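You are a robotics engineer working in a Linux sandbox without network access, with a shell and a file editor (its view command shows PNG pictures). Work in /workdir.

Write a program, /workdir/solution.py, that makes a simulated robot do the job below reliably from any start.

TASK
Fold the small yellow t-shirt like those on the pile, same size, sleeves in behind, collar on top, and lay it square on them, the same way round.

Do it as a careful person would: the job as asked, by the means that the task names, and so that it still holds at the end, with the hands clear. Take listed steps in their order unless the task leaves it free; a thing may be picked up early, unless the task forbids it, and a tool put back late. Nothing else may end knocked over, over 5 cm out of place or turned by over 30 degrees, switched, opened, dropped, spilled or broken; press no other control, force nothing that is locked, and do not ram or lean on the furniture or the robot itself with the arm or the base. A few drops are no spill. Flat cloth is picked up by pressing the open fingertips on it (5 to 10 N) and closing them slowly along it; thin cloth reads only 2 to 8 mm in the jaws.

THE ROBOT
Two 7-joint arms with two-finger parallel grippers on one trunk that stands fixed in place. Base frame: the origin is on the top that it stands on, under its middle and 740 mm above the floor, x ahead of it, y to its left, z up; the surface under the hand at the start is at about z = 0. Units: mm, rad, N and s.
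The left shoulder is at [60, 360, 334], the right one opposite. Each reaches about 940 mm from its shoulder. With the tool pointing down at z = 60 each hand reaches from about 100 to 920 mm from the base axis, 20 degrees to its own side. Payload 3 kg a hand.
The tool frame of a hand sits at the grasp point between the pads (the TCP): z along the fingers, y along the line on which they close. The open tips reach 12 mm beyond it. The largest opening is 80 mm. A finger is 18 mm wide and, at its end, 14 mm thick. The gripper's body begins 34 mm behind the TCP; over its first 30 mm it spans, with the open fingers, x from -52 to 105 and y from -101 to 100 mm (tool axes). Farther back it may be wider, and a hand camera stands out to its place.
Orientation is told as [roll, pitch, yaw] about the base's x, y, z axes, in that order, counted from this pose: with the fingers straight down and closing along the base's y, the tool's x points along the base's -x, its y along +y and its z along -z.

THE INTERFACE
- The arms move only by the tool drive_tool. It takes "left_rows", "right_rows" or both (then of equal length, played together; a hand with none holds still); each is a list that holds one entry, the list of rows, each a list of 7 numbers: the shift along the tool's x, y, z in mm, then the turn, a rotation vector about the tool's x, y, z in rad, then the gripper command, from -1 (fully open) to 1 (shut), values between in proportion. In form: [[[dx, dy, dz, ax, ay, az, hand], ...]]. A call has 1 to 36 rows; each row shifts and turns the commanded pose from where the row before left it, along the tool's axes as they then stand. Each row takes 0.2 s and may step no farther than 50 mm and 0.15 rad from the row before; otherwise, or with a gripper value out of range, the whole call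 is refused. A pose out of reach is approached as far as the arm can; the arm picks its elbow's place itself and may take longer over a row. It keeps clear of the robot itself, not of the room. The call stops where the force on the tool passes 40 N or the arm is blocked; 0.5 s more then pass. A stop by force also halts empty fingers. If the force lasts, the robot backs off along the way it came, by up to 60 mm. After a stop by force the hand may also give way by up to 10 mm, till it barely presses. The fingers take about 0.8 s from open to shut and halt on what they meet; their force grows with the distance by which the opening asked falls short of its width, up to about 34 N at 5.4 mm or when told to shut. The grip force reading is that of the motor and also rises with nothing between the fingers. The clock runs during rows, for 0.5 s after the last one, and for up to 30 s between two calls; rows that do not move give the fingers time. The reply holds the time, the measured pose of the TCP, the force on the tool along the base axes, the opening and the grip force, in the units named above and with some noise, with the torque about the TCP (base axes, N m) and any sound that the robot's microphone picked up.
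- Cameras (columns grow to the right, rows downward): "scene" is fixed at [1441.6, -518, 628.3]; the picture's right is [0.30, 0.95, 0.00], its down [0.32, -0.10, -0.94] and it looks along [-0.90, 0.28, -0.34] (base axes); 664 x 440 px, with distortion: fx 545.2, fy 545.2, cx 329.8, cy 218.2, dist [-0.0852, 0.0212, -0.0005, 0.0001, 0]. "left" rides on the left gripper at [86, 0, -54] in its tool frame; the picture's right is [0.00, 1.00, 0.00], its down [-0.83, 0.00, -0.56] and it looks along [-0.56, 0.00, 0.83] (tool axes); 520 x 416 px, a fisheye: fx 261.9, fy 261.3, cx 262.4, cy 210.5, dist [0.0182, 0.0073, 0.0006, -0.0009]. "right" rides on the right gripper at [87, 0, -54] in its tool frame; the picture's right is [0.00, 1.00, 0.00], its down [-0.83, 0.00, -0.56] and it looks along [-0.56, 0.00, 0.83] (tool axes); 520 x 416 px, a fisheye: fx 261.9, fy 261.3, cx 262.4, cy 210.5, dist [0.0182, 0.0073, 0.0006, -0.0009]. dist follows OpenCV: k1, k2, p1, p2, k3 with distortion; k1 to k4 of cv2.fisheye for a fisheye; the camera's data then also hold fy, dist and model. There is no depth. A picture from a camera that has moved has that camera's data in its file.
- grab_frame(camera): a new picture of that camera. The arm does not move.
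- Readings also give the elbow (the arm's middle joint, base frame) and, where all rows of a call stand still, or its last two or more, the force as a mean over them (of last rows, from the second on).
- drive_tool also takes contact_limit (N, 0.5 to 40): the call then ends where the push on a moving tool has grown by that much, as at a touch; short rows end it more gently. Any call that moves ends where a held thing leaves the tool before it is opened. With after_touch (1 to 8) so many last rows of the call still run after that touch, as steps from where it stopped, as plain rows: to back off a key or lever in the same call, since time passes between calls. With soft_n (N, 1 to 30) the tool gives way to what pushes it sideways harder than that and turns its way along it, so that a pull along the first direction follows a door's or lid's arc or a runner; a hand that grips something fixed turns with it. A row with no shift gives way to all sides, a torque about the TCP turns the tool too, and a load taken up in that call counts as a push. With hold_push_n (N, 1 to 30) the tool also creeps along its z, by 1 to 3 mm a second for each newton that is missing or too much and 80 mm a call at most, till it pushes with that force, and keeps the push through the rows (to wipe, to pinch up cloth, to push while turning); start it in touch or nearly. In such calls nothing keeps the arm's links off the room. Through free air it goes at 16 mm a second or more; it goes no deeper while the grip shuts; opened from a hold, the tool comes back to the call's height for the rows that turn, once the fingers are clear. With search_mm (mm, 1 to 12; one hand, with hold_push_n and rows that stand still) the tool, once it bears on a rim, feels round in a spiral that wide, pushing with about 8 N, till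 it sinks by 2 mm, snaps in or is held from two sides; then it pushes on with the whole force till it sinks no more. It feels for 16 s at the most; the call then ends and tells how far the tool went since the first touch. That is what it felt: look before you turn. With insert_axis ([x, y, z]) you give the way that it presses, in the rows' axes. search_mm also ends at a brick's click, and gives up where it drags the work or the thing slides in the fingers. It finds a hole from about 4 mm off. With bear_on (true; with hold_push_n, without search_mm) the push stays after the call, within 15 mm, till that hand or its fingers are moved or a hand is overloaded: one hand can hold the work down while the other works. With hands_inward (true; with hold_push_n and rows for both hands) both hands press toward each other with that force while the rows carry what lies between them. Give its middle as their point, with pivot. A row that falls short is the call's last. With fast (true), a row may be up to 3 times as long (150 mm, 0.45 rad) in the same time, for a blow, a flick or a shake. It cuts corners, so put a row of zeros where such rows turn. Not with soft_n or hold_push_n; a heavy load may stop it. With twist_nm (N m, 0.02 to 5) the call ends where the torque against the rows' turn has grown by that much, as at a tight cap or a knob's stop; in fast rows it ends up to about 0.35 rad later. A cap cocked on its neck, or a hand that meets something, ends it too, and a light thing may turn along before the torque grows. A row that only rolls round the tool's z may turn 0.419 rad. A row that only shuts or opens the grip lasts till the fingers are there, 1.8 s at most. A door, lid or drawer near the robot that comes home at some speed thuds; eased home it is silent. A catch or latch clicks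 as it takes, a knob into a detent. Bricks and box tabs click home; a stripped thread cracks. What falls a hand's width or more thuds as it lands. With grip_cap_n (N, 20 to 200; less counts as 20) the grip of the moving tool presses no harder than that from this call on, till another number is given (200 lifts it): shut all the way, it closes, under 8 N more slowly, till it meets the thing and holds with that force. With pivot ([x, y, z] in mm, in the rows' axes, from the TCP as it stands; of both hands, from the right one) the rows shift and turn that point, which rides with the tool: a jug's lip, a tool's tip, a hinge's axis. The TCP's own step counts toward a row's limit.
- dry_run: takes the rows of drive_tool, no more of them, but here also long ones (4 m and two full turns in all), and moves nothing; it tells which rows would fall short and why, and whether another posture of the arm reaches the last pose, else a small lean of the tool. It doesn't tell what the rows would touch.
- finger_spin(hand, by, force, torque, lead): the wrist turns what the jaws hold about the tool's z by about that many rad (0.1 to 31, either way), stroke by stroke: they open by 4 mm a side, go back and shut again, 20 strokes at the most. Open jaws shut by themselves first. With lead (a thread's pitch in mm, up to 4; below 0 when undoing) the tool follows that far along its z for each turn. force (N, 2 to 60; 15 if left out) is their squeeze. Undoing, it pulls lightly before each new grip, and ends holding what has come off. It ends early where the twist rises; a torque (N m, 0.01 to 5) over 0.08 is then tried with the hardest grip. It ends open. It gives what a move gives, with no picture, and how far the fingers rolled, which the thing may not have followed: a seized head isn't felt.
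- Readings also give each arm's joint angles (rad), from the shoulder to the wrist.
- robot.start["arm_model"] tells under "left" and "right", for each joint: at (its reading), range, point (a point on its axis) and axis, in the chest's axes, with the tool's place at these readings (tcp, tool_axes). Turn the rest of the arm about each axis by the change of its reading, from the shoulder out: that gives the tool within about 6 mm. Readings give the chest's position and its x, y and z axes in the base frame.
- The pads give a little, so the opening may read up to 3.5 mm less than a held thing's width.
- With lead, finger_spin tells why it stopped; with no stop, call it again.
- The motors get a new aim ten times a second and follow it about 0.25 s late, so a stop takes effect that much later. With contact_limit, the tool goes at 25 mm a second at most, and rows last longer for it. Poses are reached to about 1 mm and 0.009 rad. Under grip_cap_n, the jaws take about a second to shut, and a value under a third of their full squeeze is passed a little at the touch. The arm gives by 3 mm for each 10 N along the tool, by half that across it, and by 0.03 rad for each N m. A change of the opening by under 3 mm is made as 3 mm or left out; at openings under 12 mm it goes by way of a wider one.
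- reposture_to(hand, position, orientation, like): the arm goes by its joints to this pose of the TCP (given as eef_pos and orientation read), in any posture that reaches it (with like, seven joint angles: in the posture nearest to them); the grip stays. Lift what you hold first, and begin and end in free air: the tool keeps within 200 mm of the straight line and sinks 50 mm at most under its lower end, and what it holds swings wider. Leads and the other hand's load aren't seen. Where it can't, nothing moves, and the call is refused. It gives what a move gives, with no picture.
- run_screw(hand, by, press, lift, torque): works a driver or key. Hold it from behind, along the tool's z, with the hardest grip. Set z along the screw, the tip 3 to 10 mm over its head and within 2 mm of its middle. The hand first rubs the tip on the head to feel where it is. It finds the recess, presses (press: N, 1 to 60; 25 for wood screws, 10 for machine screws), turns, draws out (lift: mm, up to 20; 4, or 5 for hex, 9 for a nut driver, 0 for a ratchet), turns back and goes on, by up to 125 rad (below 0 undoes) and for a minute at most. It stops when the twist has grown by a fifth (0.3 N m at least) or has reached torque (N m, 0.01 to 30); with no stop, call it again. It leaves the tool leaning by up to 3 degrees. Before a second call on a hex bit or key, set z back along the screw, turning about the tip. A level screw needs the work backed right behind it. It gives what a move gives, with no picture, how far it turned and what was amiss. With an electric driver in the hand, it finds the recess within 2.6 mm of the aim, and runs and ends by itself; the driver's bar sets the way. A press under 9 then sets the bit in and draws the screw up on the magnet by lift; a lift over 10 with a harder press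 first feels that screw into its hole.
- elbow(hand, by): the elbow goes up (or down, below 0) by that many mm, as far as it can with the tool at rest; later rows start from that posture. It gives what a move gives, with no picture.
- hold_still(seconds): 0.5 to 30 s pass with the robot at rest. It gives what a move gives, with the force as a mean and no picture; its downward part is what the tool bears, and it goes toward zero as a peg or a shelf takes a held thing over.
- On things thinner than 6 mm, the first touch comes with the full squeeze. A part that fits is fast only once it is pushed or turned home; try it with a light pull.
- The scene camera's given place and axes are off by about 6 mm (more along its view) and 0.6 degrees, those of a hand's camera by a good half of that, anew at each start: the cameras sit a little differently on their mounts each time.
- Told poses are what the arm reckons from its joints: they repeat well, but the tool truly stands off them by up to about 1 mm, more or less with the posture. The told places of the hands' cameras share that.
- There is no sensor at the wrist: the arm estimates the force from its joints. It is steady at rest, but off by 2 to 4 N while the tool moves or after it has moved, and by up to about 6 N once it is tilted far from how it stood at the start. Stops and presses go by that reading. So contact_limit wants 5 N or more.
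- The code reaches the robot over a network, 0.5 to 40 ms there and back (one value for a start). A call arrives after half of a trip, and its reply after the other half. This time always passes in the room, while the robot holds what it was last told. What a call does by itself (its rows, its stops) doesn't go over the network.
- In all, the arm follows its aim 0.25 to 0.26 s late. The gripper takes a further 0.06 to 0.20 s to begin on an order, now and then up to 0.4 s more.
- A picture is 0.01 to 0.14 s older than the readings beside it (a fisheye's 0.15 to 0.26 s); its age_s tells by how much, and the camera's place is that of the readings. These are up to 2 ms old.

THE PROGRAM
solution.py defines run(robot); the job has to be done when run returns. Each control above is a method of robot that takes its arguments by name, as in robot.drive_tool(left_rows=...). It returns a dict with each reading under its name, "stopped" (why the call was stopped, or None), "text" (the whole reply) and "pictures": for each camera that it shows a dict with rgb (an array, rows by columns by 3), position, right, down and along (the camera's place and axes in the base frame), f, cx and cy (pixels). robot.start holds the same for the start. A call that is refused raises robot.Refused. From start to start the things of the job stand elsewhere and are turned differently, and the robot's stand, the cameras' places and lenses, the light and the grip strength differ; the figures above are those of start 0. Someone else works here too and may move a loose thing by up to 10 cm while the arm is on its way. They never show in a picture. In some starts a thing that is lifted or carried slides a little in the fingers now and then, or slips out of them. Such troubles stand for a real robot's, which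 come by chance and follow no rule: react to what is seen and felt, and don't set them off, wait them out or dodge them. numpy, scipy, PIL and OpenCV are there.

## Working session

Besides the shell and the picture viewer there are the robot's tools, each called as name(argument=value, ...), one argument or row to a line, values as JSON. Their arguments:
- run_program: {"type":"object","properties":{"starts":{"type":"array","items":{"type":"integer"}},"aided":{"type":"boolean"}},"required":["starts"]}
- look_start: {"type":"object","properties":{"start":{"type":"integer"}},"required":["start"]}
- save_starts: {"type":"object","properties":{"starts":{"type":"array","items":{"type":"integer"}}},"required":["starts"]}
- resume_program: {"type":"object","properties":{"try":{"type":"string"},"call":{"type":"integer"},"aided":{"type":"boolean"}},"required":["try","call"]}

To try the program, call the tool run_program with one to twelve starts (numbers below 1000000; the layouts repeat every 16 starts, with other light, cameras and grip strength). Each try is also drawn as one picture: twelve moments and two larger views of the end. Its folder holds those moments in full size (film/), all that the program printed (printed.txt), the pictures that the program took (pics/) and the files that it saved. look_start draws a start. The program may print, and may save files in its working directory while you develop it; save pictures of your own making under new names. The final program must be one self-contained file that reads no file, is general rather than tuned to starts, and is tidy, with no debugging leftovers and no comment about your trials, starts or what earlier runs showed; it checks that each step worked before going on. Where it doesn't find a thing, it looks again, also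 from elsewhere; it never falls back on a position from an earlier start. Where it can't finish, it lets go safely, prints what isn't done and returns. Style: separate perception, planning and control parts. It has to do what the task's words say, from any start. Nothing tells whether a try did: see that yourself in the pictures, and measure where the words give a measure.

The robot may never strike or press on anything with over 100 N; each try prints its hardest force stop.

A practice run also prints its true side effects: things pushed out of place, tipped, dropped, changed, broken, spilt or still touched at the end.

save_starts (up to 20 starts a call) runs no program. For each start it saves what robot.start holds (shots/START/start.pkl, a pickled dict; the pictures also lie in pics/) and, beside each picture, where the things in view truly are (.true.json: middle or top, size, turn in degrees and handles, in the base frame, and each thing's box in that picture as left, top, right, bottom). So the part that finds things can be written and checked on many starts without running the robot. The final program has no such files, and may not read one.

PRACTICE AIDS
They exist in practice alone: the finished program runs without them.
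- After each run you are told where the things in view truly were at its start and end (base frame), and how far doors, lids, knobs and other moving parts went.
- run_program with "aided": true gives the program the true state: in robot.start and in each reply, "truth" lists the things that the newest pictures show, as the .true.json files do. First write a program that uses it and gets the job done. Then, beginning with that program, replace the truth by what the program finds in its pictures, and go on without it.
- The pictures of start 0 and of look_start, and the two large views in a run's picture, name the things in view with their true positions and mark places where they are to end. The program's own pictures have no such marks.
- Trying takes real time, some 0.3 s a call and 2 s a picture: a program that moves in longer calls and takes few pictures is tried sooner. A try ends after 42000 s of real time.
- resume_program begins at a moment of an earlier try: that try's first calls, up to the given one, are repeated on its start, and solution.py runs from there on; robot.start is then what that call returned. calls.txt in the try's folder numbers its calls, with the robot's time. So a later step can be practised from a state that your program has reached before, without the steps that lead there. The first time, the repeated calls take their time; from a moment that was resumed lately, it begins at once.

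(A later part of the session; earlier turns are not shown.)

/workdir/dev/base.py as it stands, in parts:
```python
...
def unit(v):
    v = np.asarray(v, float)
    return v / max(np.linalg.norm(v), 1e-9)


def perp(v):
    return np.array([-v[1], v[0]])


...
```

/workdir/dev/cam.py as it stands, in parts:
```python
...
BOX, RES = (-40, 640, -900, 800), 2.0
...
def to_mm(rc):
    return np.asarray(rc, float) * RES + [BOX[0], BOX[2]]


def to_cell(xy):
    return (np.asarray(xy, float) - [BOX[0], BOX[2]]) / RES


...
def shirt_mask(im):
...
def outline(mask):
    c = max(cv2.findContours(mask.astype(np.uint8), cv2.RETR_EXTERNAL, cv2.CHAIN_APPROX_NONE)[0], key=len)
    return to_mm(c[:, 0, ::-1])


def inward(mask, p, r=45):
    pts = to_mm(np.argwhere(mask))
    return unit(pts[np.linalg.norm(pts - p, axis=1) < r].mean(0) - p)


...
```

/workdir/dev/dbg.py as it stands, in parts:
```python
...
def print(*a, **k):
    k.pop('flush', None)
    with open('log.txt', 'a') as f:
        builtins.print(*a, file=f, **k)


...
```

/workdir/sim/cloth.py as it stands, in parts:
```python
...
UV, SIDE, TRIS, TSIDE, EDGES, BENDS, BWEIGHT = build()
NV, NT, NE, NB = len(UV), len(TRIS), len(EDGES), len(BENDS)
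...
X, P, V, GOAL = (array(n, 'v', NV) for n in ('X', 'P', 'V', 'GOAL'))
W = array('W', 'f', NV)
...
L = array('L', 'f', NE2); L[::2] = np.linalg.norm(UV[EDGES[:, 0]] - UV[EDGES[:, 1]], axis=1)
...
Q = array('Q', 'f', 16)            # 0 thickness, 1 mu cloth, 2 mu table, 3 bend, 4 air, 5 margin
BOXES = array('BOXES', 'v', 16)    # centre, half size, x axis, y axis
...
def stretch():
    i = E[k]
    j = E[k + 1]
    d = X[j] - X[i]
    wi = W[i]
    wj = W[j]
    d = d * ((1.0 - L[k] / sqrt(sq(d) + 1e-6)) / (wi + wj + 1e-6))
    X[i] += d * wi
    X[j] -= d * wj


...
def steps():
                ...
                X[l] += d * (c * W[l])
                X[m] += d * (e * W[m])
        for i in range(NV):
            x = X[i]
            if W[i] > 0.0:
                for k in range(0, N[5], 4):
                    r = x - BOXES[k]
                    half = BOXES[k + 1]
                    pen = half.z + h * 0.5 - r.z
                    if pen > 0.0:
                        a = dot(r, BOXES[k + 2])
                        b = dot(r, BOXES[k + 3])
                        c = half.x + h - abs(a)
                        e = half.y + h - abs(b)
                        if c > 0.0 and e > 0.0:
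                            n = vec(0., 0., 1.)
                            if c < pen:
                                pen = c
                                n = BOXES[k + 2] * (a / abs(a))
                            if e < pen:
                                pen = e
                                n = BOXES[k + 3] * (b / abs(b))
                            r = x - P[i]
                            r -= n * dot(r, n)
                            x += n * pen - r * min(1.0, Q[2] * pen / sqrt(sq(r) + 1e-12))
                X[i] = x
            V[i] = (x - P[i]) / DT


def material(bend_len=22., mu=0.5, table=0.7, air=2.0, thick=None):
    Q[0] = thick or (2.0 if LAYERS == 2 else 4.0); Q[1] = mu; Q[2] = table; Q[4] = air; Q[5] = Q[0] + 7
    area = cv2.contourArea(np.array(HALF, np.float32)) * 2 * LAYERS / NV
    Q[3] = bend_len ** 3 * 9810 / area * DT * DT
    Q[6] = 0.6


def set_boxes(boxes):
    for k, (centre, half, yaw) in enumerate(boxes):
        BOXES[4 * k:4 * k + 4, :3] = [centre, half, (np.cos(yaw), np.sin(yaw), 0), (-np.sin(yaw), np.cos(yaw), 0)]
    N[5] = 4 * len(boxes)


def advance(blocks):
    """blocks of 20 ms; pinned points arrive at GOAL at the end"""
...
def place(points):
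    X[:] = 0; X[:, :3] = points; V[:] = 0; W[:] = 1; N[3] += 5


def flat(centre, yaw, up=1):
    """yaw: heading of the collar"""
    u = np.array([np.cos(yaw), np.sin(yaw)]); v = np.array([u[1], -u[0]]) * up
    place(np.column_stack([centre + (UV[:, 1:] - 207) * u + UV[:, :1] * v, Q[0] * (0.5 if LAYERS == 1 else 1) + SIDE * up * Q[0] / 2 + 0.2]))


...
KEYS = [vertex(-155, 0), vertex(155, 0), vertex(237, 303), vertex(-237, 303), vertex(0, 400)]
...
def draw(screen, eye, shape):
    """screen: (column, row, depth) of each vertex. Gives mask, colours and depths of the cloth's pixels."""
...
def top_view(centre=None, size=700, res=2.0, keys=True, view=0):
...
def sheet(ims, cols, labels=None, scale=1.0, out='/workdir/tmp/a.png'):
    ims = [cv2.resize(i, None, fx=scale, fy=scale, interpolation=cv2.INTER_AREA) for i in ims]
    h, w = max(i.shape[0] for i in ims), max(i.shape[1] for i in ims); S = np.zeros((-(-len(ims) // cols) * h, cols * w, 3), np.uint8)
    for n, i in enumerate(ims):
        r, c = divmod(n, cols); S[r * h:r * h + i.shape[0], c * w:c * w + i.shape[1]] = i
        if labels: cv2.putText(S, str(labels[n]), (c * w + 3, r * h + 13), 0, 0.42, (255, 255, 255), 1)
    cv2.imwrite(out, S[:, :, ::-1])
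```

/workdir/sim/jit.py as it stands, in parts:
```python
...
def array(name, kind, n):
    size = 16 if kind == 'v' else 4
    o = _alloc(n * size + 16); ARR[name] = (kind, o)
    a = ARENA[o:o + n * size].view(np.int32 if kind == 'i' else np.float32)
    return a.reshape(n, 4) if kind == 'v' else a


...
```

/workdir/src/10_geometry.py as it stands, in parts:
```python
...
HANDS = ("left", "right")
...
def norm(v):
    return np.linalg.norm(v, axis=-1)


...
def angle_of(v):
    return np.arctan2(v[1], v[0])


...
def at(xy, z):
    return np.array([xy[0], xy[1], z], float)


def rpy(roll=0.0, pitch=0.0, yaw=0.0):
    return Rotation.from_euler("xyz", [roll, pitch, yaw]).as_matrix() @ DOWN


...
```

View /workdir/tmp/a.png

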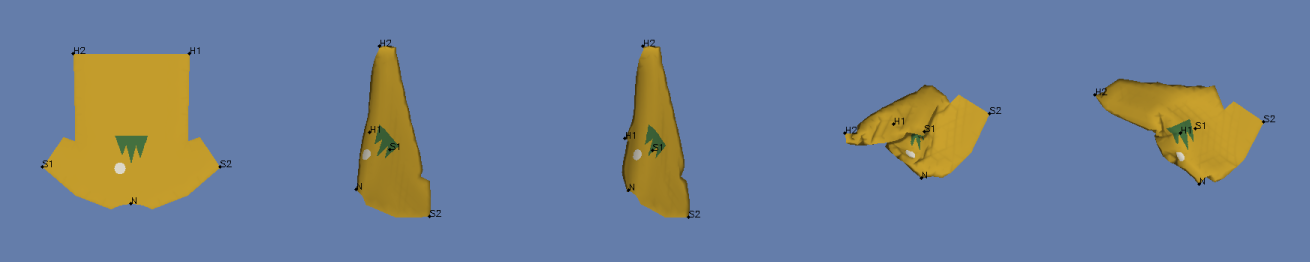

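```bash
cd /workdir/sim && python3 - <<'EOF'
s=open('cloth.py').read()
s=s.replace("""    d = d * ((1.0 - L[k] / sqrt(sq(d) + 1e-6)) / (wi + wj + 1e-6))
""","""    a = 1.0 - L[k] / sqrt(sq(d) + 1e-6)
    d = d * (max(a, a * Q[7]) / (wi + wj + 1e-6))
""")
s=s.replace("def material(bend_len=22., mu=0.5, table=0.7, air=2.0, thick=None):","def material(bend_len=20., mu=0.5, table=0.7, air=2.0, thick=None, squeeze=0.01):")
s=s.replace("    Q[6] = 0.6\n","    Q[6] = 0.6; Q[7] = squeeze\n")
s+='''

# ---- fingers
def layers_above(points):
    x = X[:, :3].astype(float); a, b, c = (x[TRIS[:, i]] for i in range(3))
    e1, e2 = b - a, c - a; det = e1[:, 0] * e2[:, 1] - e1[:, 1] * e2[:, 0] + 1e-9
    r = points[:, None] - a
    wb = (r[..., 0] * e2[:, 1] - r[..., 1] * e2[:, 0]) / det; wc = (e1[:, 0] * r[..., 1] - e1[:, 1] * r[..., 0]) / det
    return ((wb > 0) & (wc > 0) & (wb + wc < 1) & (wb * e1[:, 2] + wc * e2[:, 2] > r[..., 2] + 0.3)).sum(1)


def layers_at(xy, floor=-5.):
    return int(layers_above(np.array([[xy[0], xy[1], floor]]))[0])


class Grip:
    """Cloth points pinned to a tool frame (columns: across, closing, along the fingers)."""
    def __init__(s): s.idx = np.zeros(0, int); s.local = np.zeros((0, 3)); s.layers = 0

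    def take(s, pos, frame, gap, most=4):
        x = X[:, :3].astype(float); loc = (x - pos) @ frame
        near = np.flatnonzero((abs(loc[:, 0]) < 13) & (abs(loc[:, 1]) < gap / 2 + 3) & (W > 0) & (loc[:, 2] < 45) & (loc[:, 2] > -60))
        count = max(layers_at((pos + frame[:, 1] * k * gap / 2 + frame[:, 2] * 12)[:2]) for k in (-1, -.5, 0, .5, 1))
        if len(near) and count: near = near[layers_above(x[near]) < most]
        else: near = near[:0]
        s.idx, s.first = near, loc[near]; s.layers = min(count, most) if len(near) else 0
        s.last = s.first.copy()
        if len(near):
            c = s.first[:, 1]; depth = layers_above(x[near]); mid = (c.max() + c.min()) / 2; half = np.ptp(c) / 2
            s.last[:, 1] = np.clip((c - mid) * .25, -1, 1) * (1 + (s.layers - 1 - np.minimum(depth, s.layers - 1)) * 2.0)
            s.last[:, 2] = 10.5 - np.maximum(half - abs(c - mid), 0) * 0.85 - (s.layers - 1 - np.minimum(depth, s.layers - 1)) * 2.0
        W[near] = 0; s.local = s.first.copy()

    def shut(s, share):
        s.local = s.first + (s.last - s.first) * [share, share, np.sqrt(share)]

    def aim(s, pos, frame):
        GOAL[s.idx, :3] = pos + s.local @ frame.T

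    def drop(s):
        W[s.idx] = 1; s.idx = s.idx[:0]; s.local = s.local[:0]; s.layers = 0

    def where(s):
        return UV[s.idx].mean(0) if len(s.idx) else None


def strain():
    return (np.linalg.norm(X[EDGES[:, 0], :3] - X[EDGES[:, 1], :3], axis=1) / L[::2] - 1)


def crumple(rng, centre=(330, -100)):
    flat(np.array([0., 0.]), rng.uniform(0, 6.3), rng.choice([-1, 1]))
    k = rng.integers(NV); idx = np.flatnonzero(np.linalg.norm(UV - UV[k], axis=1) < 18); W[idx] = 0; GOAL[:] = X
    GOAL[idx, 2] += 520; advance(70); advance(15)
    for n in range(4):
        GOAL[idx, :3] += np.r_[rng.normal(0, 35, 2), -115]; advance(22)
    W[:] = 1; advance(50)
    X[:, :2] += np.array(centre) - (X[:, :2].min(0) + X[:, :2].max(0)) / 2; V[:] = 0
'''
open('cloth.py','w').write(s)
EOF
cat > acts.py <<'EOF'
"""Actions without arms."""
import numpy as np, cv2, sys, time
from scipy import ndimage
import cloth as K
from cloth import X, V, UV, KEYS
exec(open('/workdir/src/10_geometry.py').read()); exec(open('/workdir/dev/cam.py').read())
G = {h: K.Grip() for h in HANDS}; POSE = {h: np.array([300., 0, 300, 0]) for h in HANDS}
RNG = np.random.default_rng(0); SHOTS = []


def reset(seed, edge=500, vary=True):
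    global RNG
    RNG = np.random.default_rng(seed)
    for g in G.values(): g.drop()
    K.set_boxes([((0, 0, -500), (3000, 3000, 500), 0)])
    if vary: K.material(RNG.uniform(15, 24), RNG.uniform(.35, .8), RNG.uniform(.5, .9))
    K.crumple(RNG)
    K.set_boxes([((edge - 1000, 0, -20), (1000, 3000, 20), 0)])


def settle(most=1.2):
    for k in range(int(most / .1)):
        K.advance(5)
        if k and np.abs(V[:, :3]).max() < 25: break


def move(ways, speed=240.):
    """ways: hand -> list of (x, y, z[, yaw])"""
    track = {h: [POSE[h]] for h in ways}
    for pts in zip(*ways.values()):
        goal = {h: np.r_[p, track[h][-1][len(p):]] for h, p in zip(ways, pts)}
        n = max(1, int(np.ceil(max(max(norm(goal[h][:3] - track[h][-1][:3]) / speed, abs(goal[h][3] - track[h][-1][3]) / .68) for h in ways) / .04)))
        for h in ways: track[h] += list(np.linspace(track[h][-1], goal[h], n + 1)[1:])
    for h in ways:
        t = np.array([track[h][0]] * 3 + track[h] + [track[h][-1]] * 10); track[h] = ndimage.uniform_filter1d(t, 6, axis=0, mode='nearest')
    for row in zip(*track.values()):
        for h, p in zip(ways, row): POSE[h] = p; G[h].aim(p[:3], rpy(0, 0, p[3]))
        K.advance(2)


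def pinch(grabs, gap=44, most=None):
    for h, (p, yaw) in grabs.items():
        n = K.layers_at(p); floor = 42 if False else 0
        POSE[h] = np.array([p[0], p[1], 12 + min(n, 6) * 1.8 + floor, yaw])
        G[h].take(POSE[h][:3], rpy(0, 0, yaw), gap, most or (4 if n <= 4 else RNG.integers(2, 5)))
    for s in np.linspace(0, 1, 9)[1:]:
        for h in grabs: G[h].shut(s); G[h].aim(POSE[h][:3], rpy(0, 0, POSE[h][3]))
        K.advance(2)
    return all(len(G[h].idx) for h in grabs)


def release(*hands):
    for h in hands: G[h].drop()
    settle()


def picture():
    x = X[:, :3].astype(float); shape = (int((BOX[1] - BOX[0]) / RES), int((BOX[3] - BOX[2]) / RES))
    scr = np.column_stack([to_cell(x[:, :2])[:, ::-1], 2000 - x[:, 2]])
    m, col, _ = K.draw(scr, np.array([0, 0, 1e5]), shape)
    im = np.zeros(shape + (3,), np.uint8); im[:] = (100, 125, 170); im[m] = col
    return im, ndimage.binary_fill_holes(m)


def shot(tag, view=0, marks=()):
    im = K.top_view(size=640, view=view); c = (X[:, :2].min(0) + X[:, :2].max(0)) / 2
    for p in marks: cv2.circle(im, tuple(int(v) for v in ((np.array(p[:2]) - c) / 2 + 160)[::-1]), 4, (255, 0, 0), 2)
    SHOTS.append((im, tag))


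def show(cols, scale=.62):
    K.sheet([s[0] for s in SHOTS], cols, [s[1] for s in SHOTS], scale)


def cover():
    return picture()[1].sum() * RES ** 2 / (2 * cv2.contourArea(np.array(K.HALF, np.float32)))


def held(h):
    w = G[h].where()
    return None if w is None else np.round(w).astype(int).tolist()


def taut(a='left', b='right'):
    """how far apart the hands can be"""
    return norm(UV[G[a].idx][:, None] - UV[G[b].idx]).min() + 14


def farthest(m, p):
    c = outline(m); return c[np.argmax(norm(c - np.array(p[:2])))]


def grab(m, p, along=0):
    u = inward(m, p)
    return (p + u * 10, angle_of(u) - np.pi / 2) if along else (p + u * 20, angle_of(u))
EOF
cat > t2.py <<'EOF'
import acts
from acts import *
t0=time.time()
for seed in range(6):
    reset(seed); im,m=picture(); shot('top %d c%.2f'%(X[:,2].max(),cover()))
    p=outline(m); p=p[np.argmin(p[:,0])]
    pinch({'left':grab(m,p)}); a=POSE['left']
    move({'left':[(a[0],a[1],110),(360,-100,520),(360,-100,520),(360,-520,60)]}); release('left'); im,m=picture(); shot('trail1 %d'%X[:,2].max())
    p=farthest(m,POSE['left']); pinch({'right':grab(m,p)}); a=POSE['right']
    move({'right':[(a[0],a[1],110),(360,-80,600),(360,-80,600),(360,-560,150)]}); im,m=picture(); shot('trail2 %s'%held('right'))
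    p=farthest(m,POSE['right']); pinch({'left':grab(m,p)}); a=POSE['left']; D=taut()-15; b=POSE['right']
    move({'left':[(a[0],a[1],150),(490,-90,430),(490,-90,430)],'right':[b,(490,-90-D,430),(490,-90-D,430)]}); shot('D %d %s'%(D,held('left')),1)
    move({'left':[(490,-90,350),(220,-90,110)],'right':[(490,-90-D,350),(220,-90-D,110)]},200); release('left'); shot('diag')
    release('right'); shot('top %d c%.2f'%(X[:,2].max(),cover()))
print(time.time()-t0); show(6,.66)
EOF
python3 t2.py
```

```text
61.876381397247314
```

View /workdir/tmp/a.png

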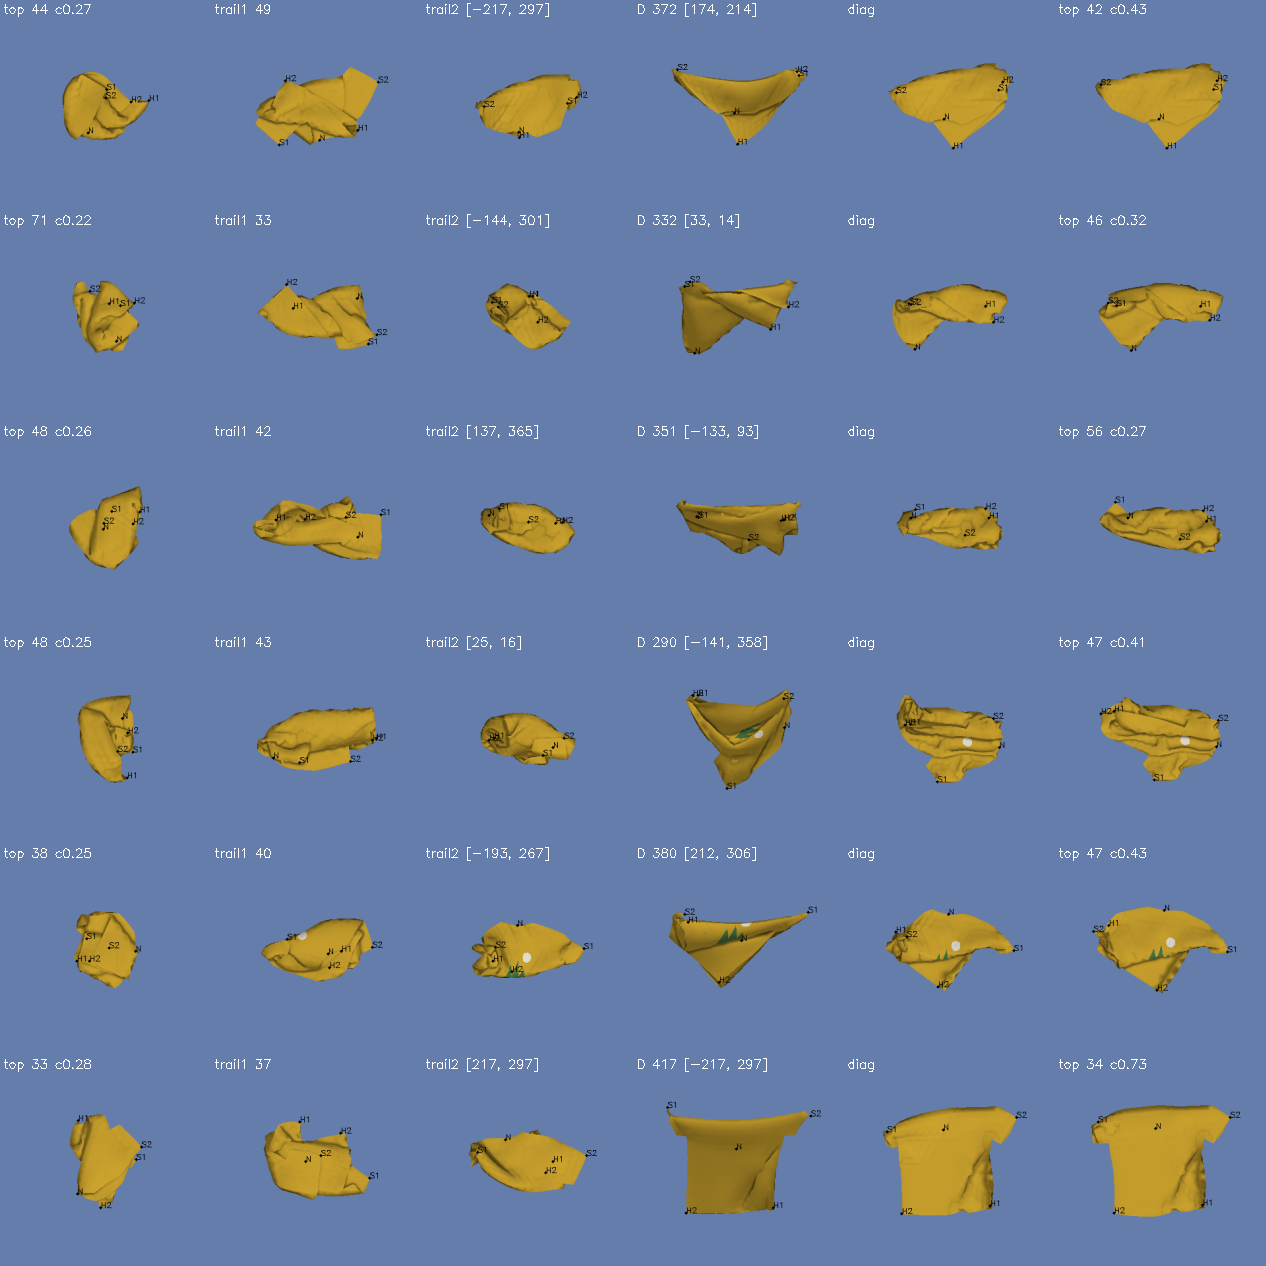

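```bash
cd /workdir/sim && cat >> acts.py <<'EOF'


def corner(k):
    return X[KEYS[k], :3].astype(float)


def where(v, u):
    k = np.argsort(norm(UV - [v, u]) + 100 * (K.SIDE < 0))[:6]
    A = np.linalg.lstsq(np.c_[UV[k], np.ones(6)], X[k, :3], rcond=None)[0]
    return (np.r_[v, u, 1] @ A)[:2]


def arc(g, to, rise=0.85, z0=16, z1=28, n=6):
    r = norm(to - g) / 2
    return [at(g + (to - g) * (1 - np.cos(t)) / 2, z0 + (z1 - z0) * t / np.pi + rise * r * np.sin(t)) for t in np.linspace(0, np.pi, n + 1)[1:]]


def measure():
    m = picture()[1]; pts = to_mm(np.argwhere(m)).astype(np.float32)
    (cx, cy), (a, b), ang = cv2.minAreaRect(pts)
    return '%dx%d f%.2f z%d' % (min(a, b), max(a, b), m.sum() * RES ** 2 / ((a + 2) * (b + 2)), X[:, 2].max())


def save():
    return X.copy()


def restore(s):
    for g in G.values(): g.drop()
    K.place(s[:, :3])
EOF
cat > t3.py <<'EOF'
import acts
from acts import *
t0=time.time()
for mat in ((15,.4,.6),(20,.6,.7),(26,.8,.8)):
    K.material(*mat); K.set_boxes([((-500,0,-20),(1000,3000,20),0)])
    K.flat(np.array([260.,-370]),-np.pi/2,1); K.advance(5)
    far=np.sign(UV[np.argmax(X[:,0]),0])
    pinch({'left':(where(far*141,15),0),'right':(where(far*200,312),0)})
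    D=taut()-8; yh=-165; x0=272; xo=560
    L=lambda x,z:(x,yh,z); R=lambda x,z:(x,yh-D+8,z)
    move({'left':[(400,yh,100),L(430,440),L(xo,420),L(xo,300),L(x0-122,65)],'right':[(450,yh-D+10,100),R(430,495),R(xo,475),R(xo,360),R(x0-112,180)]},190); shot('turn')
    move({'left':[L(x0-100,58),L(x0-75,48),L(x0-48,26)],'right':[R(x0-95,110),R(x0-45,78),R(x0+10,28)]},120); release('left','right'); shot('A')
    gh,gs=where(-far*141,15),where(-far*200,312); v=unit(where(-far*100,200)-where(0,200))
    pinch({'left':(gh,0),'right':(gs,0)})
    move({'left':arc(gh,gh-v*2*(141-94)),'right':arc(gs,gs-v*2*(200-94))},130); release('left','right'); shot('B '+measure())
    s=save(); u=unit(where(0,300)-where(0,50))
    g=where(0,12); pinch({'right':(g,angle_of(u)-np.pi/2)}); move({'right':arc(g,g+u*2*(186-12),.7,16,38)},150); release('right'); shot('L1 '+measure())
    restore(s); a,b=where(-70,15),where(70,15); pinch({'right':(a,0),'left':(b,0)}); move({'right':arc(a,a+u*2*(186-15),.7,16,38),'left':arc(b,b+u*2*(186-15),.7,16,38)},150); release('left','right'); shot('L2 '+measure())
    s=save(); m=picture()[1]; P=to_mm(np.argwhere(m)); mid=P.mean(0); g=mid+(np.percentile((P-mid)@u,.5)+14)*u
    for hands in ({'left':0},{'left':70,'right':-70}):
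        restore(s); pinch({h:(g+perp(u)*o,angle_of(u)-np.pi/2) for h,o in hands.items()},most=12)
        move({h:[at(g+perp(u)*o+a*u,z) for a,z in ((30,120),(100,300),(100,300),(100,240),(240,90),(320,35))] for h,o in hands.items()},130); release(*hands); shot('C%d '%len(hands)+measure())
print(time.time()-t0); show(7,.6)
EOF
python3 t3.py
```

```text
46.58656287193298
```

View /workdir/tmp/a.png

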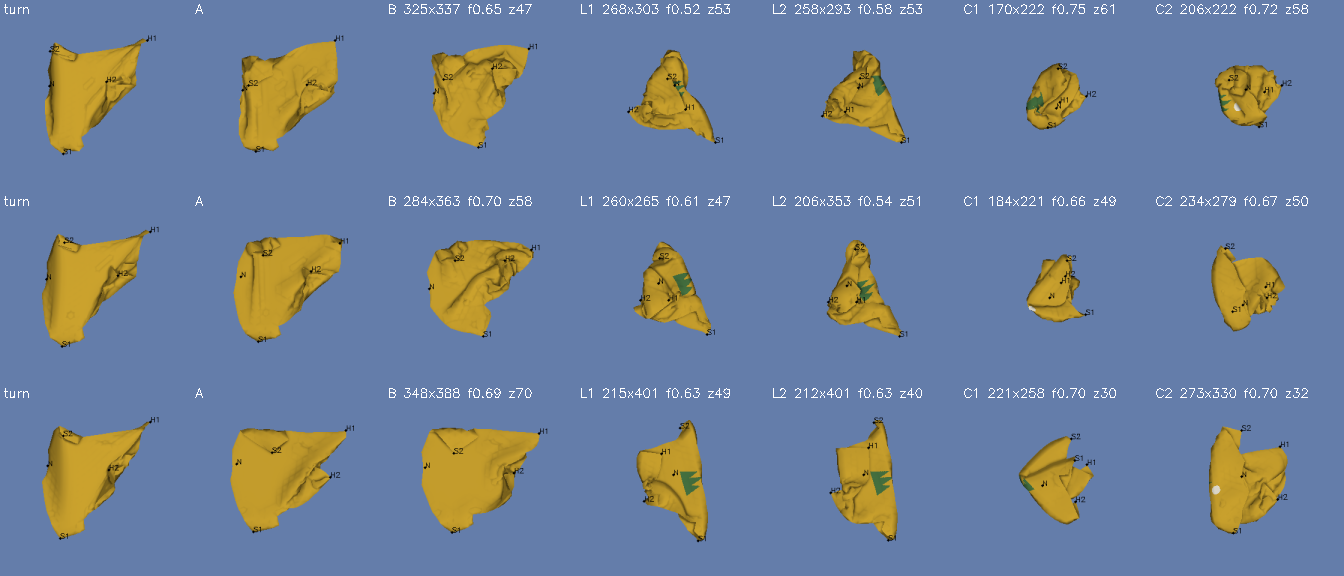

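```bash
cd /workdir/sim && cat > t4.py <<'EOF'
import acts
from acts import *
t0=time.time()
K.material(20,.6,.7); K.set_boxes([((-500,0,-20),(1000,3000,20),0)])
for gs,slack in (((200,312),8),((200,312),-4),((135,368),-4),((60,398),-4)):
    K.flat(np.array([260.,-370]),-np.pi/2,1); K.advance(5)
    far=np.sign(UV[np.argmax(X[:,0]),0])
    a,b=where(far*141,15),where(far*gs[0],gs[1])
    pinch({'left':(a,0),'right':(b,0)})
    D=a[1]-b[1]-20-slack; yh=-165; x0=272; xo=560; dz=b[0]-a[0]
    L=lambda x,z:(x,yh,z); R=lambda x,z:(x,yh-D,z+dz)
    move({'left':[(400,yh,100),L(430,440)],'right':[(400+dz,yh-D,100),R(430,440)]},190); shot('hang',1); shot('hang')
    move({'left':[L(xo,420),L(xo,300)],'right':[R(xo,420),R(xo,300)]},190); shot('low',1)
    move({'left':[L(400,210)],'right':[R(400,210)]},190); shot('mid')
    move({'left':[L(x0-122,65)],'right':[R(x0-122,65)]},190); shot('turn')
    release('left','right'); shot('rel')
print(time.time()-t0); show(6,.66)
EOF
python3 t4.py
```

```text
10.514810562133789
```

View /workdir/tmp/a.png

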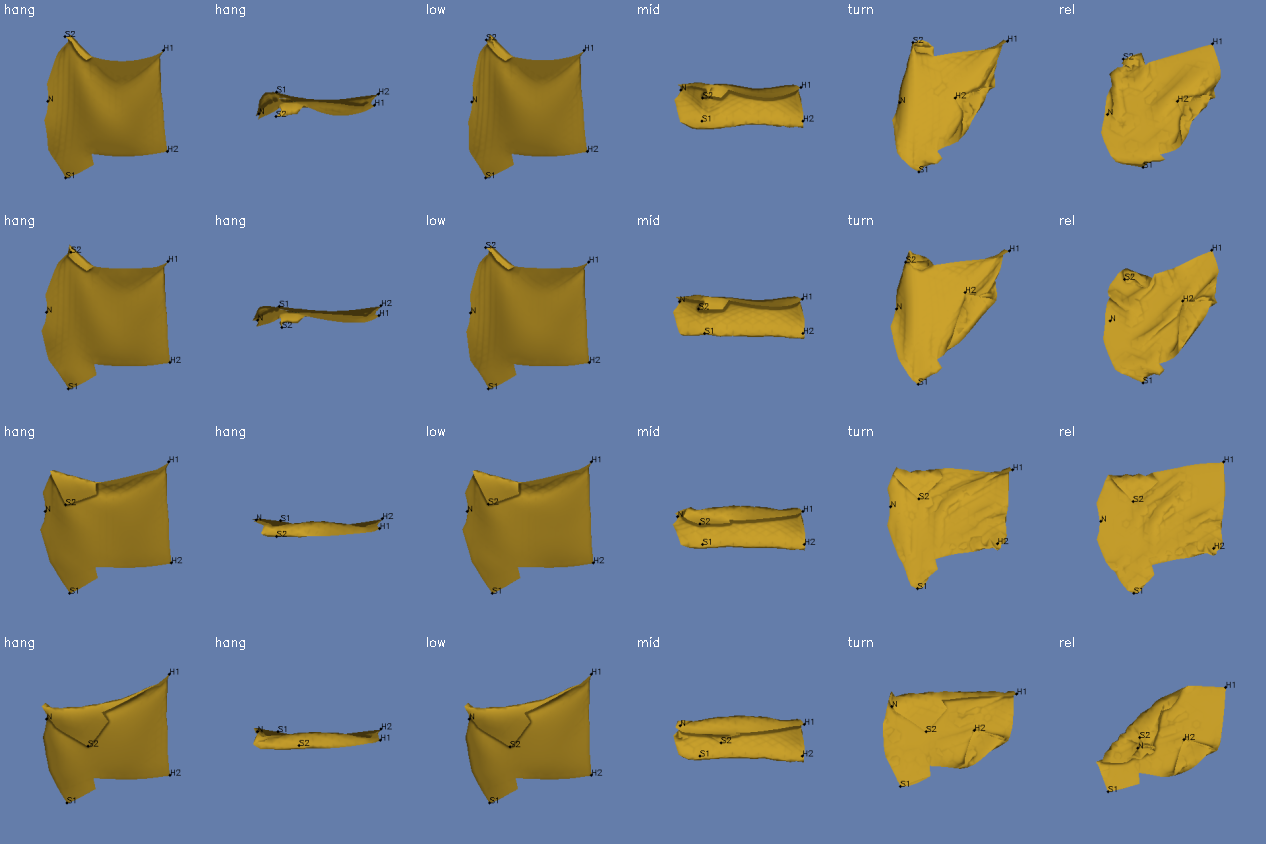

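```bash
cd /workdir/sim && python3 - <<'EOF'
s=open('cloth.py').read()
a=s.index("                    pen = half.z + h * 0.5 - r.z"); b=s.index("                X[i] = x\n")
s=s[:a]+"""                    if r.z < half.z + h:
                        a = dot(r, BOXES[k + 2])
                        b = dot(r, BOXES[k + 3])
                        rad = Q[8]
                        c = max(abs(a) - half.x + rad, 0.0) / (a + 1e-9) * abs(a)
                        e = max(abs(b) - half.y + rad, 0.0) / (b + 1e-9) * abs(b)
                        n = BOXES[k + 2] * c + BOXES[k + 3] * e + vec(0., 0., 1.) * max(r.z - half.z + rad, 1e-3)
                        c = sqrt(sq(n))
                        pen = rad + h * 0.5 - c
                        if pen > 0.0:
                            n = n / c
                            pen = min(pen, 1.0)
                            r = x - P[i]
                            r -= n * dot(r, n)
                            x += n * pen - r * min(1.0, Q[2] * pen / sqrt(sq(r) + 1e-12))
"""+s[b:]
s=s.replace("Q[7] = squeeze","Q[7] = squeeze; Q[8] = 14")
open('cloth.py','w').write(s)
EOF
cat > t4.py <<'EOF'
import acts
from acts import *
t0=time.time()
K.material(20,.6,.7); K.set_boxes([((-500,0,-20),(1000,3000,20),0)])
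def catenary(length,x_tip,stop,a=90):
    out=[]
    for s in np.linspace(length,stop,9):
        k=min(a,0.6*(length-s)+1e-3)
        out.append((x_tip-(length-s)-k*np.arcsinh(s/k),np.hypot(k,s)-k+14))
    return out
for gs in ((200,312),(160,350),(135,368)):
  for mode in (0,1):
    K.flat(np.array([260.,-370]),-np.pi/2,1); K.advance(5)
    far=np.sign(UV[np.argmax(X[:,0]),0])
    a,b=where(far*141,15),where(far*gs[0],gs[1])
    pinch({'left':(a,0),'right':(b,0)})
    D=a[1]-b[1]-22; yh=-165; x0=272; xo=560; dz=b[0]-a[0]
    L=lambda x,z:(x,yh,z); R=lambda x,z:(x,yh-D,z+dz)
    move({'left':[(400,yh,100),L(430,440)],'right':[(400+dz,yh-D,100),R(430,440)]},190); shot('hang',1)
    if mode==0:
        move({'left':[L(xo,420),L(xo,300)],'right':[R(xo,420),R(xo,300)]},190)
        path=[(x,z) for x,z in zip(np.linspace(xo,150,9),np.linspace(300,65,9))]
    else:
        path=catenary(141+237,495,70)
    move({'left':[L(*p) for p in path[:4]],'right':[R(*p) for p in path[:4]]},190); shot('mid')
    move({'left':[L(*p) for p in path[4:]],'right':[R(*p) for p in path[4:]]},190); shot('turn %d'%path[-1][0])
print(time.time()-t0); show(6,.66)
EOF
python3 t4.py
```

```text
12.516278982162476
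```

View /workdir/tmp/a.png

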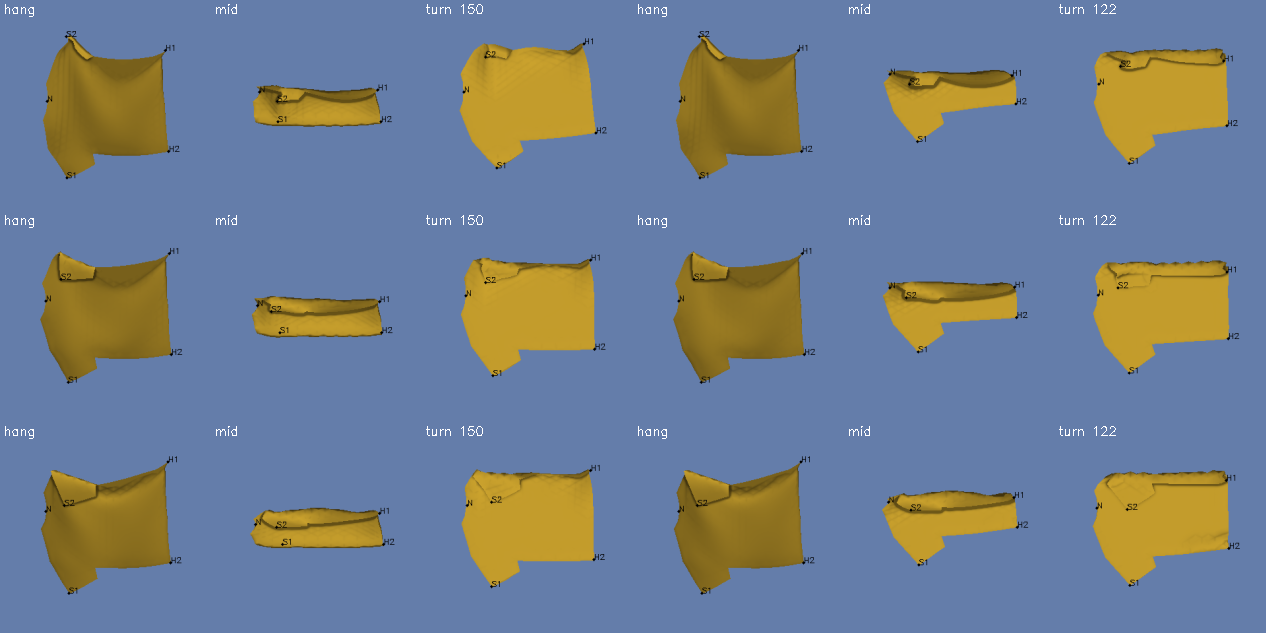

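```bash
cd /workdir/sim && cat > t3.py <<'EOF'
import acts
from acts import *
t0=time.time()
for mat in ((15,.4,.6),(20,.6,.7),(26,.8,.8)):
    K.material(*mat); K.set_boxes([((-500,0,-20),(1000,3000,20),0)])
    K.flat(np.array([260.,-370]),-np.pi/2,1); K.advance(5)
    far=np.sign(UV[np.argmax(X[:,0]),0])
    a,b=where(far*90,14),where(far*90,385)
    pinch({'left':(a,1.57),'right':(b,1.57)},36)
    D=a[1]-b[1]-2; yh=-165; xo=560
    L=lambda x,z:(x,yh,z); R=lambda x,z:(x,yh-D,z)
    path=[(a[0]+20,120),(430,380),(xo,340),(xo,270),(330,110),(230,50),(190,22)]
    move({'left':[L(*p) for p in path],'right':[R(*p) for p in path]},190); release('left','right'); shot('A')
    gh,gs=where(-far*141,15),where(-far*182,328); v=unit(where(-far*100,200)-where(0,200))
    pinch({'left':(gh,0),'right':(gs,1.57)},36)
    move({'left':arc(gh,gh-v*2*(141-94)),'right':arc(gs,gs-v*2*(182-94))},130); release('left','right'); shot('B '+measure())
    s=save(); u=unit(where(0,300)-where(0,50))
    g=where(0,12); pinch({'right':(g,angle_of(u)-np.pi/2)}); move({'right':arc(g,g+u*2*(186-12),.7,16,38)},150); release('right'); shot('L1 '+measure())
    restore(s); a,b=where(-70,15),where(70,15); pinch({'right':(a,0),'left':(b,0)}); move({'right':arc(a,a+u*2*(186-15),.7,16,38),'left':arc(b,b+u*2*(186-15),.7,16,38)},150); release('left','right'); shot('L2 '+measure())
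    s=save(); m=picture()[1]; P=to_mm(np.argwhere(m)); mid=P.mean(0); g=mid+(np.percentile((P-mid)@u,.5)+14)*u
    for hands in ({'left':0},{'left':70,'right':-70}):
        restore(s); pinch({h:(g+perp(u)*o,angle_of(u)-np.pi/2) for h,o in hands.items()},most=12)
        move({h:[at(g+perp(u)*o+a*u,z) for a,z in ((30,120),(100,300),(100,300),(100,240),(240,90),(320,35))] for h,o in hands.items()},130); release(*hands); shot('C%d '%len(hands)+measure())
print(time.time()-t0); show(6,.68)
EOF
python3 t3.py
```

```text
49.395846128463745
```

View /workdir/tmp/a.png

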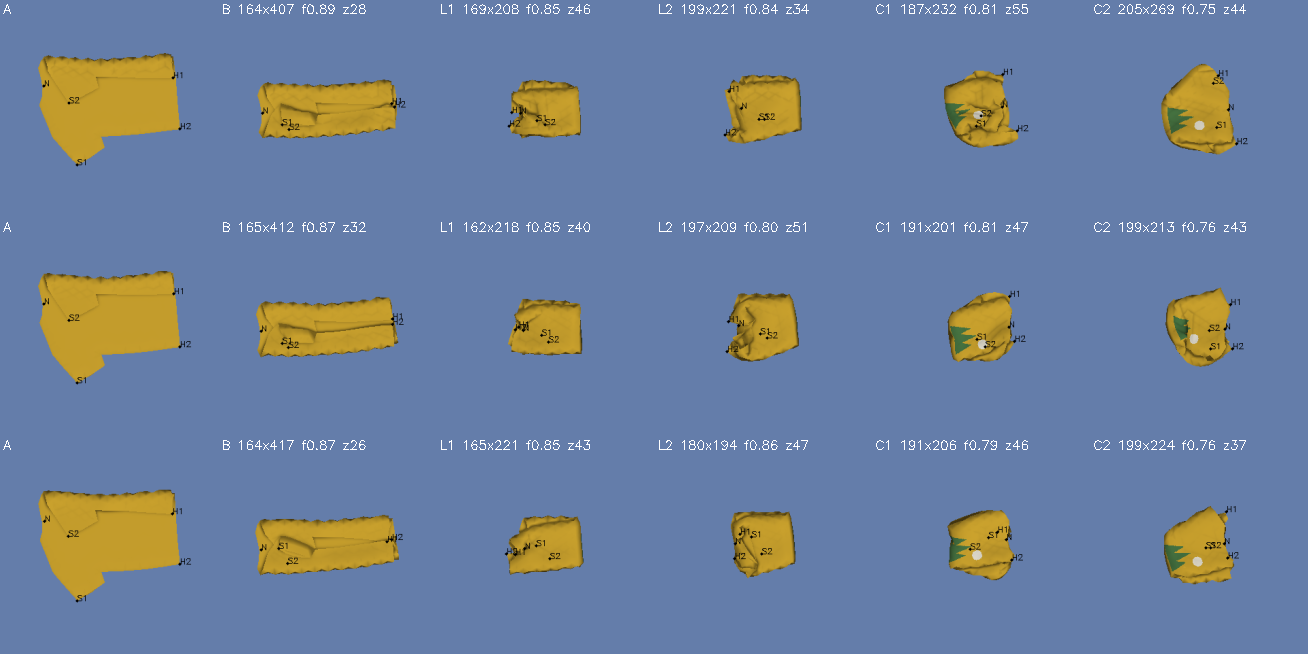

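```bash
cd /workdir && cat > src/25_pattern.py <<'EOF'


# ---------------------------------------------------------------- perception: the shirt's pattern

HALF_PATTERN = np.array([(0, 0), (155, 0), (150, 233), (182, 222), (237, 303), (150, 378), (55, 415), (30, 404),
                         (0, 400)], float)       # across from the middle line, up from the hem
PATTERN = np.vstack([HALF_PATTERN, HALF_PATTERN[-2:0:-1] * [-1, 1]])
CHEST = np.array([0.0, 220.0])


def cross2(a, b):
    return a[..., 0] * b[..., 1] - a[..., 1] * b[..., 0]


def turned(points, angle):
    c, s = np.cos(angle), np.sin(angle)
    return np.stack([c * points[..., 0] - s * points[..., 1], s * points[..., 0] + c * points[..., 1]], -1)


def mirrored(points, origin, normal):
    """Folds the points that lie beyond a line back over it."""
    return points - 2 * np.maximum((points - origin) @ normal, 0)[..., None] * normal


class Shape:
    """A region of the table: its outline with outward normals, and the distance from it (negative inside)."""

    def __init__(self, mask, origin=None, step=7.0):
        self.mask = mask
        self.origin = np.array([BOX[0], BOX[2]], float) if origin is None else origin
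        ring = max(cv2.findContours(mask.astype(np.uint8), cv2.RETR_EXTERNAL, cv2.CHAIN_APPROX_NONE)[0], key=len)
        ring = ndimage.gaussian_filter1d(ring[:, 0, ::-1] * RES + self.origin, 1.0, axis=0, mode="wrap")
        if cross2(ring, np.roll(ring, -1, 0)).sum() < 0:
            ring = ring[::-1]
        run = np.r_[0, np.cumsum(norm(np.roll(ring, -1, 0) - ring))]
        along = np.linspace(0, run[-1], max(int(run[-1] / step), 8), endpoint=False)
        self.edge = np.column_stack([np.interp(along, run[:-1], ring[:, k]) for k in (0, 1)])
        self.normals = turned(unit(np.roll(self.edge, -1, 0) - np.roll(self.edge, 1, 0)), -np.pi / 2)
        self.step = step
        outside, inside = (cv2.distanceTransform(m.astype(np.uint8), cv2.DIST_L2, 5) for m in (~mask, mask))
        self.field = RES * np.where(mask, 0.5 - inside, outside - 0.5)
        self.slope = unit(np.dstack(np.gradient(cv2.GaussianBlur(self.field, (0, 0), 2.0))))
        self.points = np.argwhere(mask) * RES + self.origin
        self.sparse = np.argwhere(mask[::7, ::7]) * 7 * RES + self.origin
        self.area = len(self.points) * RES ** 2
        self.centre = self.points.mean(0)

    def cells(self, points):
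        cell = np.clip(np.round((points - self.origin) / RES).astype(int), 0, np.array(self.mask.shape) - 1)
        return cell[..., 0], cell[..., 1]

    def distance(self, points):
        return self.field[self.cells(points)]

    def agreement(self, points, normals, slack=7.0):
        """How well each point, with its normal, lies on the outline (0 to 1)."""
        cells = self.cells(points)
        facing = np.clip(((self.slope[cells] * normals).sum(-1) - 0.8) / 0.15, 0, 1)
        return facing * np.exp(-(self.field[cells] / slack) ** 2)

    def inward(self, point, reach=45.0):
        return unit(self.points[norm(self.points - point) < reach].mean(0) - point)

    def creases(self, count=3):
        """The longest straight stretches of the hull, as (point, outward normal)."""
        hull = cv2.approxPolyDP(cv2.convexHull(self.edge.astype(np.float32)), 14, True)[:, 0].astype(float)
        sides = np.roll(hull, -1, 0) - hull
        lines = []
        for k in np.argsort(-norm(sides))[:count]:
            normal = unit(perp(sides[k]))
            normal *= np.sign(normal @ (hull[k] + sides[k] / 2 - self.centre))
            share = (self.edge - hull[k]) @ sides[k] / (sides[k] @ sides[k])
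            depth = ((self.edge - hull[k]) @ normal)[(share > 0.1) & (share < 0.9) & (self.normals @ normal > 0.5)]
            lines.append((hull[k] + normal * (4 + (np.median(depth) if len(depth) else 0)), normal))
        return lines


def pattern_shape():
    origin = np.array([-400.0, -180.0])
    mask = np.zeros((400, 400), np.uint8)
    cv2.fillPoly(mask, [np.round((PATTERN - origin)[:, ::-1] / RES * 8).astype(np.int32)], 1, shift=3)
    return Shape(mask > 0, origin)


SHIRT = pattern_shape()


class Lie:
    """How the shirt lies: the place of its pattern, and the line along which a part is folded back."""

    def __init__(self, shape, angle, chest, crease):
        self.shape, self.angle, self.chest, self.crease = shape, angle, chest, crease
        origin, normal = crease
        spread, normals = self.spread(SHIRT.edge), turned(SHIRT.normals, angle)
        self.beyond = (spread - origin) @ normal
        flap = self.beyond > 0
        self.edge = mirrored(spread, origin, normal)
        self.normals = normals - 2 * (flap * (normals @ normal))[:, None] * normal
        self.seen = shape.agreement(self.edge, self.normals, np.where(flap, 12.0, 7.0)) * (np.abs(self.beyond) > 12)
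        body = self.spread(SHIRT.sparse)
        self.flap_share = np.mean((body - origin) @ normal > 0)
        self.missing = np.clip((shape.distance(mirrored(body, origin, normal)) - 4) / 12, 0, 1).mean()
        extra = np.minimum(SHIRT.distance(self.pattern(shape.sparse)), SHIRT.distance(self.pattern(self.image(shape.sparse))))
        self.extra = np.clip((extra - 4) / 12, 0, 1).sum() / len(SHIRT.sparse)
        self.score = SHIRT.step * (self.seen * np.where(flap, 0.4, 1.0)).sum() - 1500 * self.missing - 5000 * self.extra

    def spread(self, pattern_points):
        return self.chest + turned(np.asarray(pattern_points, float) - CHEST, self.angle)

    def pattern(self, points):
        return CHEST + turned(points - self.chest, -self.angle)

    def image(self, points):
        origin, normal = self.crease
        return points - 2 * ((points - origin) @ normal)[..., None] * normal


def pattern_places(shape, count=40):
    """Places of the pattern that share much of their outline with a shape: by votes, then refined."""
    angles, cell, size = np.radians(np.arange(0, 360, 5)), 10.0, 80
    votes = np.zeros((len(angles), size, size), np.float32)
    for k, angle in enumerate(angles):
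        mine, theirs = np.nonzero(shape.normals @ turned(SHIRT.normals, angle).T > 0.95)
        shift = shape.edge[mine] - turned(SHIRT.edge - CHEST, angle)[theirs] - shape.centre
        index = np.clip(np.round(shift / cell).astype(int) + size // 2, 0, size - 1)
        votes[k] = np.bincount(index[:, 0] * size + index[:, 1], minlength=size * size).reshape(size, size)
    votes = ndimage.gaussian_filter(votes, (0.4, 0.7, 0.7), mode="wrap")
    peaks = np.argwhere((votes == ndimage.maximum_filter(votes, 3, mode="wrap")) & (votes > 2))
    peaks = peaks[np.argsort(-votes[tuple(peaks.T)])[:3 * count]]
    angle, chest = angles[peaks[:, 0]], shape.centre + (peaks[:, 1:] - size // 2) * cell
    for slack in (14.0, 12.0, 9.0, 7.0, 7.0):
        arm, normals = turned(SHIRT.edge - CHEST, angle[:, None]), turned(SHIRT.normals, angle[:, None])
        weight = shape.agreement(chest[:, None] + arm, normals, slack)
        rows = np.dstack([normals, cross2(arm, normals) / 200])
        step = np.linalg.solve(np.einsum("nk,nki,nkj->nij", weight, rows, rows) + 0.3 * np.eye(3),
                               -np.einsum("nk,nki->ni", weight * shape.distance(chest[:, None] + arm), rows)[..., None])
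        chest, angle = chest + step[:, :2, 0], angle + step[:, 2, 0] / 200
    covered = (shape.distance(chest[:, None] + turned(SHIRT.sparse - CHEST, angle[:, None])) < 4).mean(1)
    best = np.argsort(-(SHIRT.step * weight.sum(1) + 1000 * covered))[:count]
    return zip(angle[best], chest[best])


def fit_shirt(shape):
    creases = shape.creases()
    lies = [Lie(shape, angle, chest, crease) for angle, chest in pattern_places(shape) for crease in creases]
    return max(lies, key=lambda lie: lie.score, default=None)
EOF
cat > dev/fitreal.py <<'EOF'
exec(open('/workdir/dev/tools.py').read())
exec(open('/workdir/src/10_geometry.py').read()); exec(open('/workdir/src/25_pattern.py').read())
import time
ims=[];labs=[]
for f in sys.argv[2:]:
  for g in sorted(glob.glob('/workdir/runs/'+f+'.png')):
    im=cv2.imread(g)[:,:,::-1].copy(); m=shirt_mask(im); t=time.time(); S=Shape(m); L=fit_shirt(S); t=time.time()-t
    big=cv2.resize(im,None,fx=1.5,fy=1.5,interpolation=cv2.INTER_CUBIC)
    for p,s,b in zip(L.edge,L.seen,L.beyond): cv2.circle(big,tuple(int(v) for v in (to_cell(p)[::-1]+.5)*1.5),1,(255,0,0) if s>.5 else (0,0,0) if b<0 else (255,0,255),-1)
    c=int(np.clip(to_cell(S.centre)[1]*1.5,250,1020)); ims.append(big[60:440,c-250:c+250]); labs.append('%d m%.2f e%.2f t%.2f'%(L.score,L.missing,L.extra,t))
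sheet(ims,4,labels=labs,scale=float(sys.argv[1]))
EOF
python3 dev/fitreal.py 0.66 '014_start*/v04*' '014_start2/v06*' '014_start15/v06*' '015_start8/v0[79]*' '009_start*/v04*'; ls runs/009_start1 runs/015_start8 runs/01[0-3]*/v*
```

```text
runs/010_start13/v01_flat.png
runs/011_start13/v01_flat.png

runs/009_start1:
calls.txt
film.png
log.txt
printed.txt
solution.py
v01_start.png
v02_trail1.png
v03_trail2.png
v04_diag.png

runs/015_start8:
calls.txt
film
film.png
log.txt
pics
printed.txt
solution.py
v01_start.png
v02_trail.png
v03_diag.png
v04_s1turn.png
v05_side1.png
v06_s2turn.png
v07_side2.png
v08_s3turn.png
v09_side3.png
v10_s4turn.png
v11_side4.png
v12_foldB.png
v13_foldL.png
v14_end.png
```

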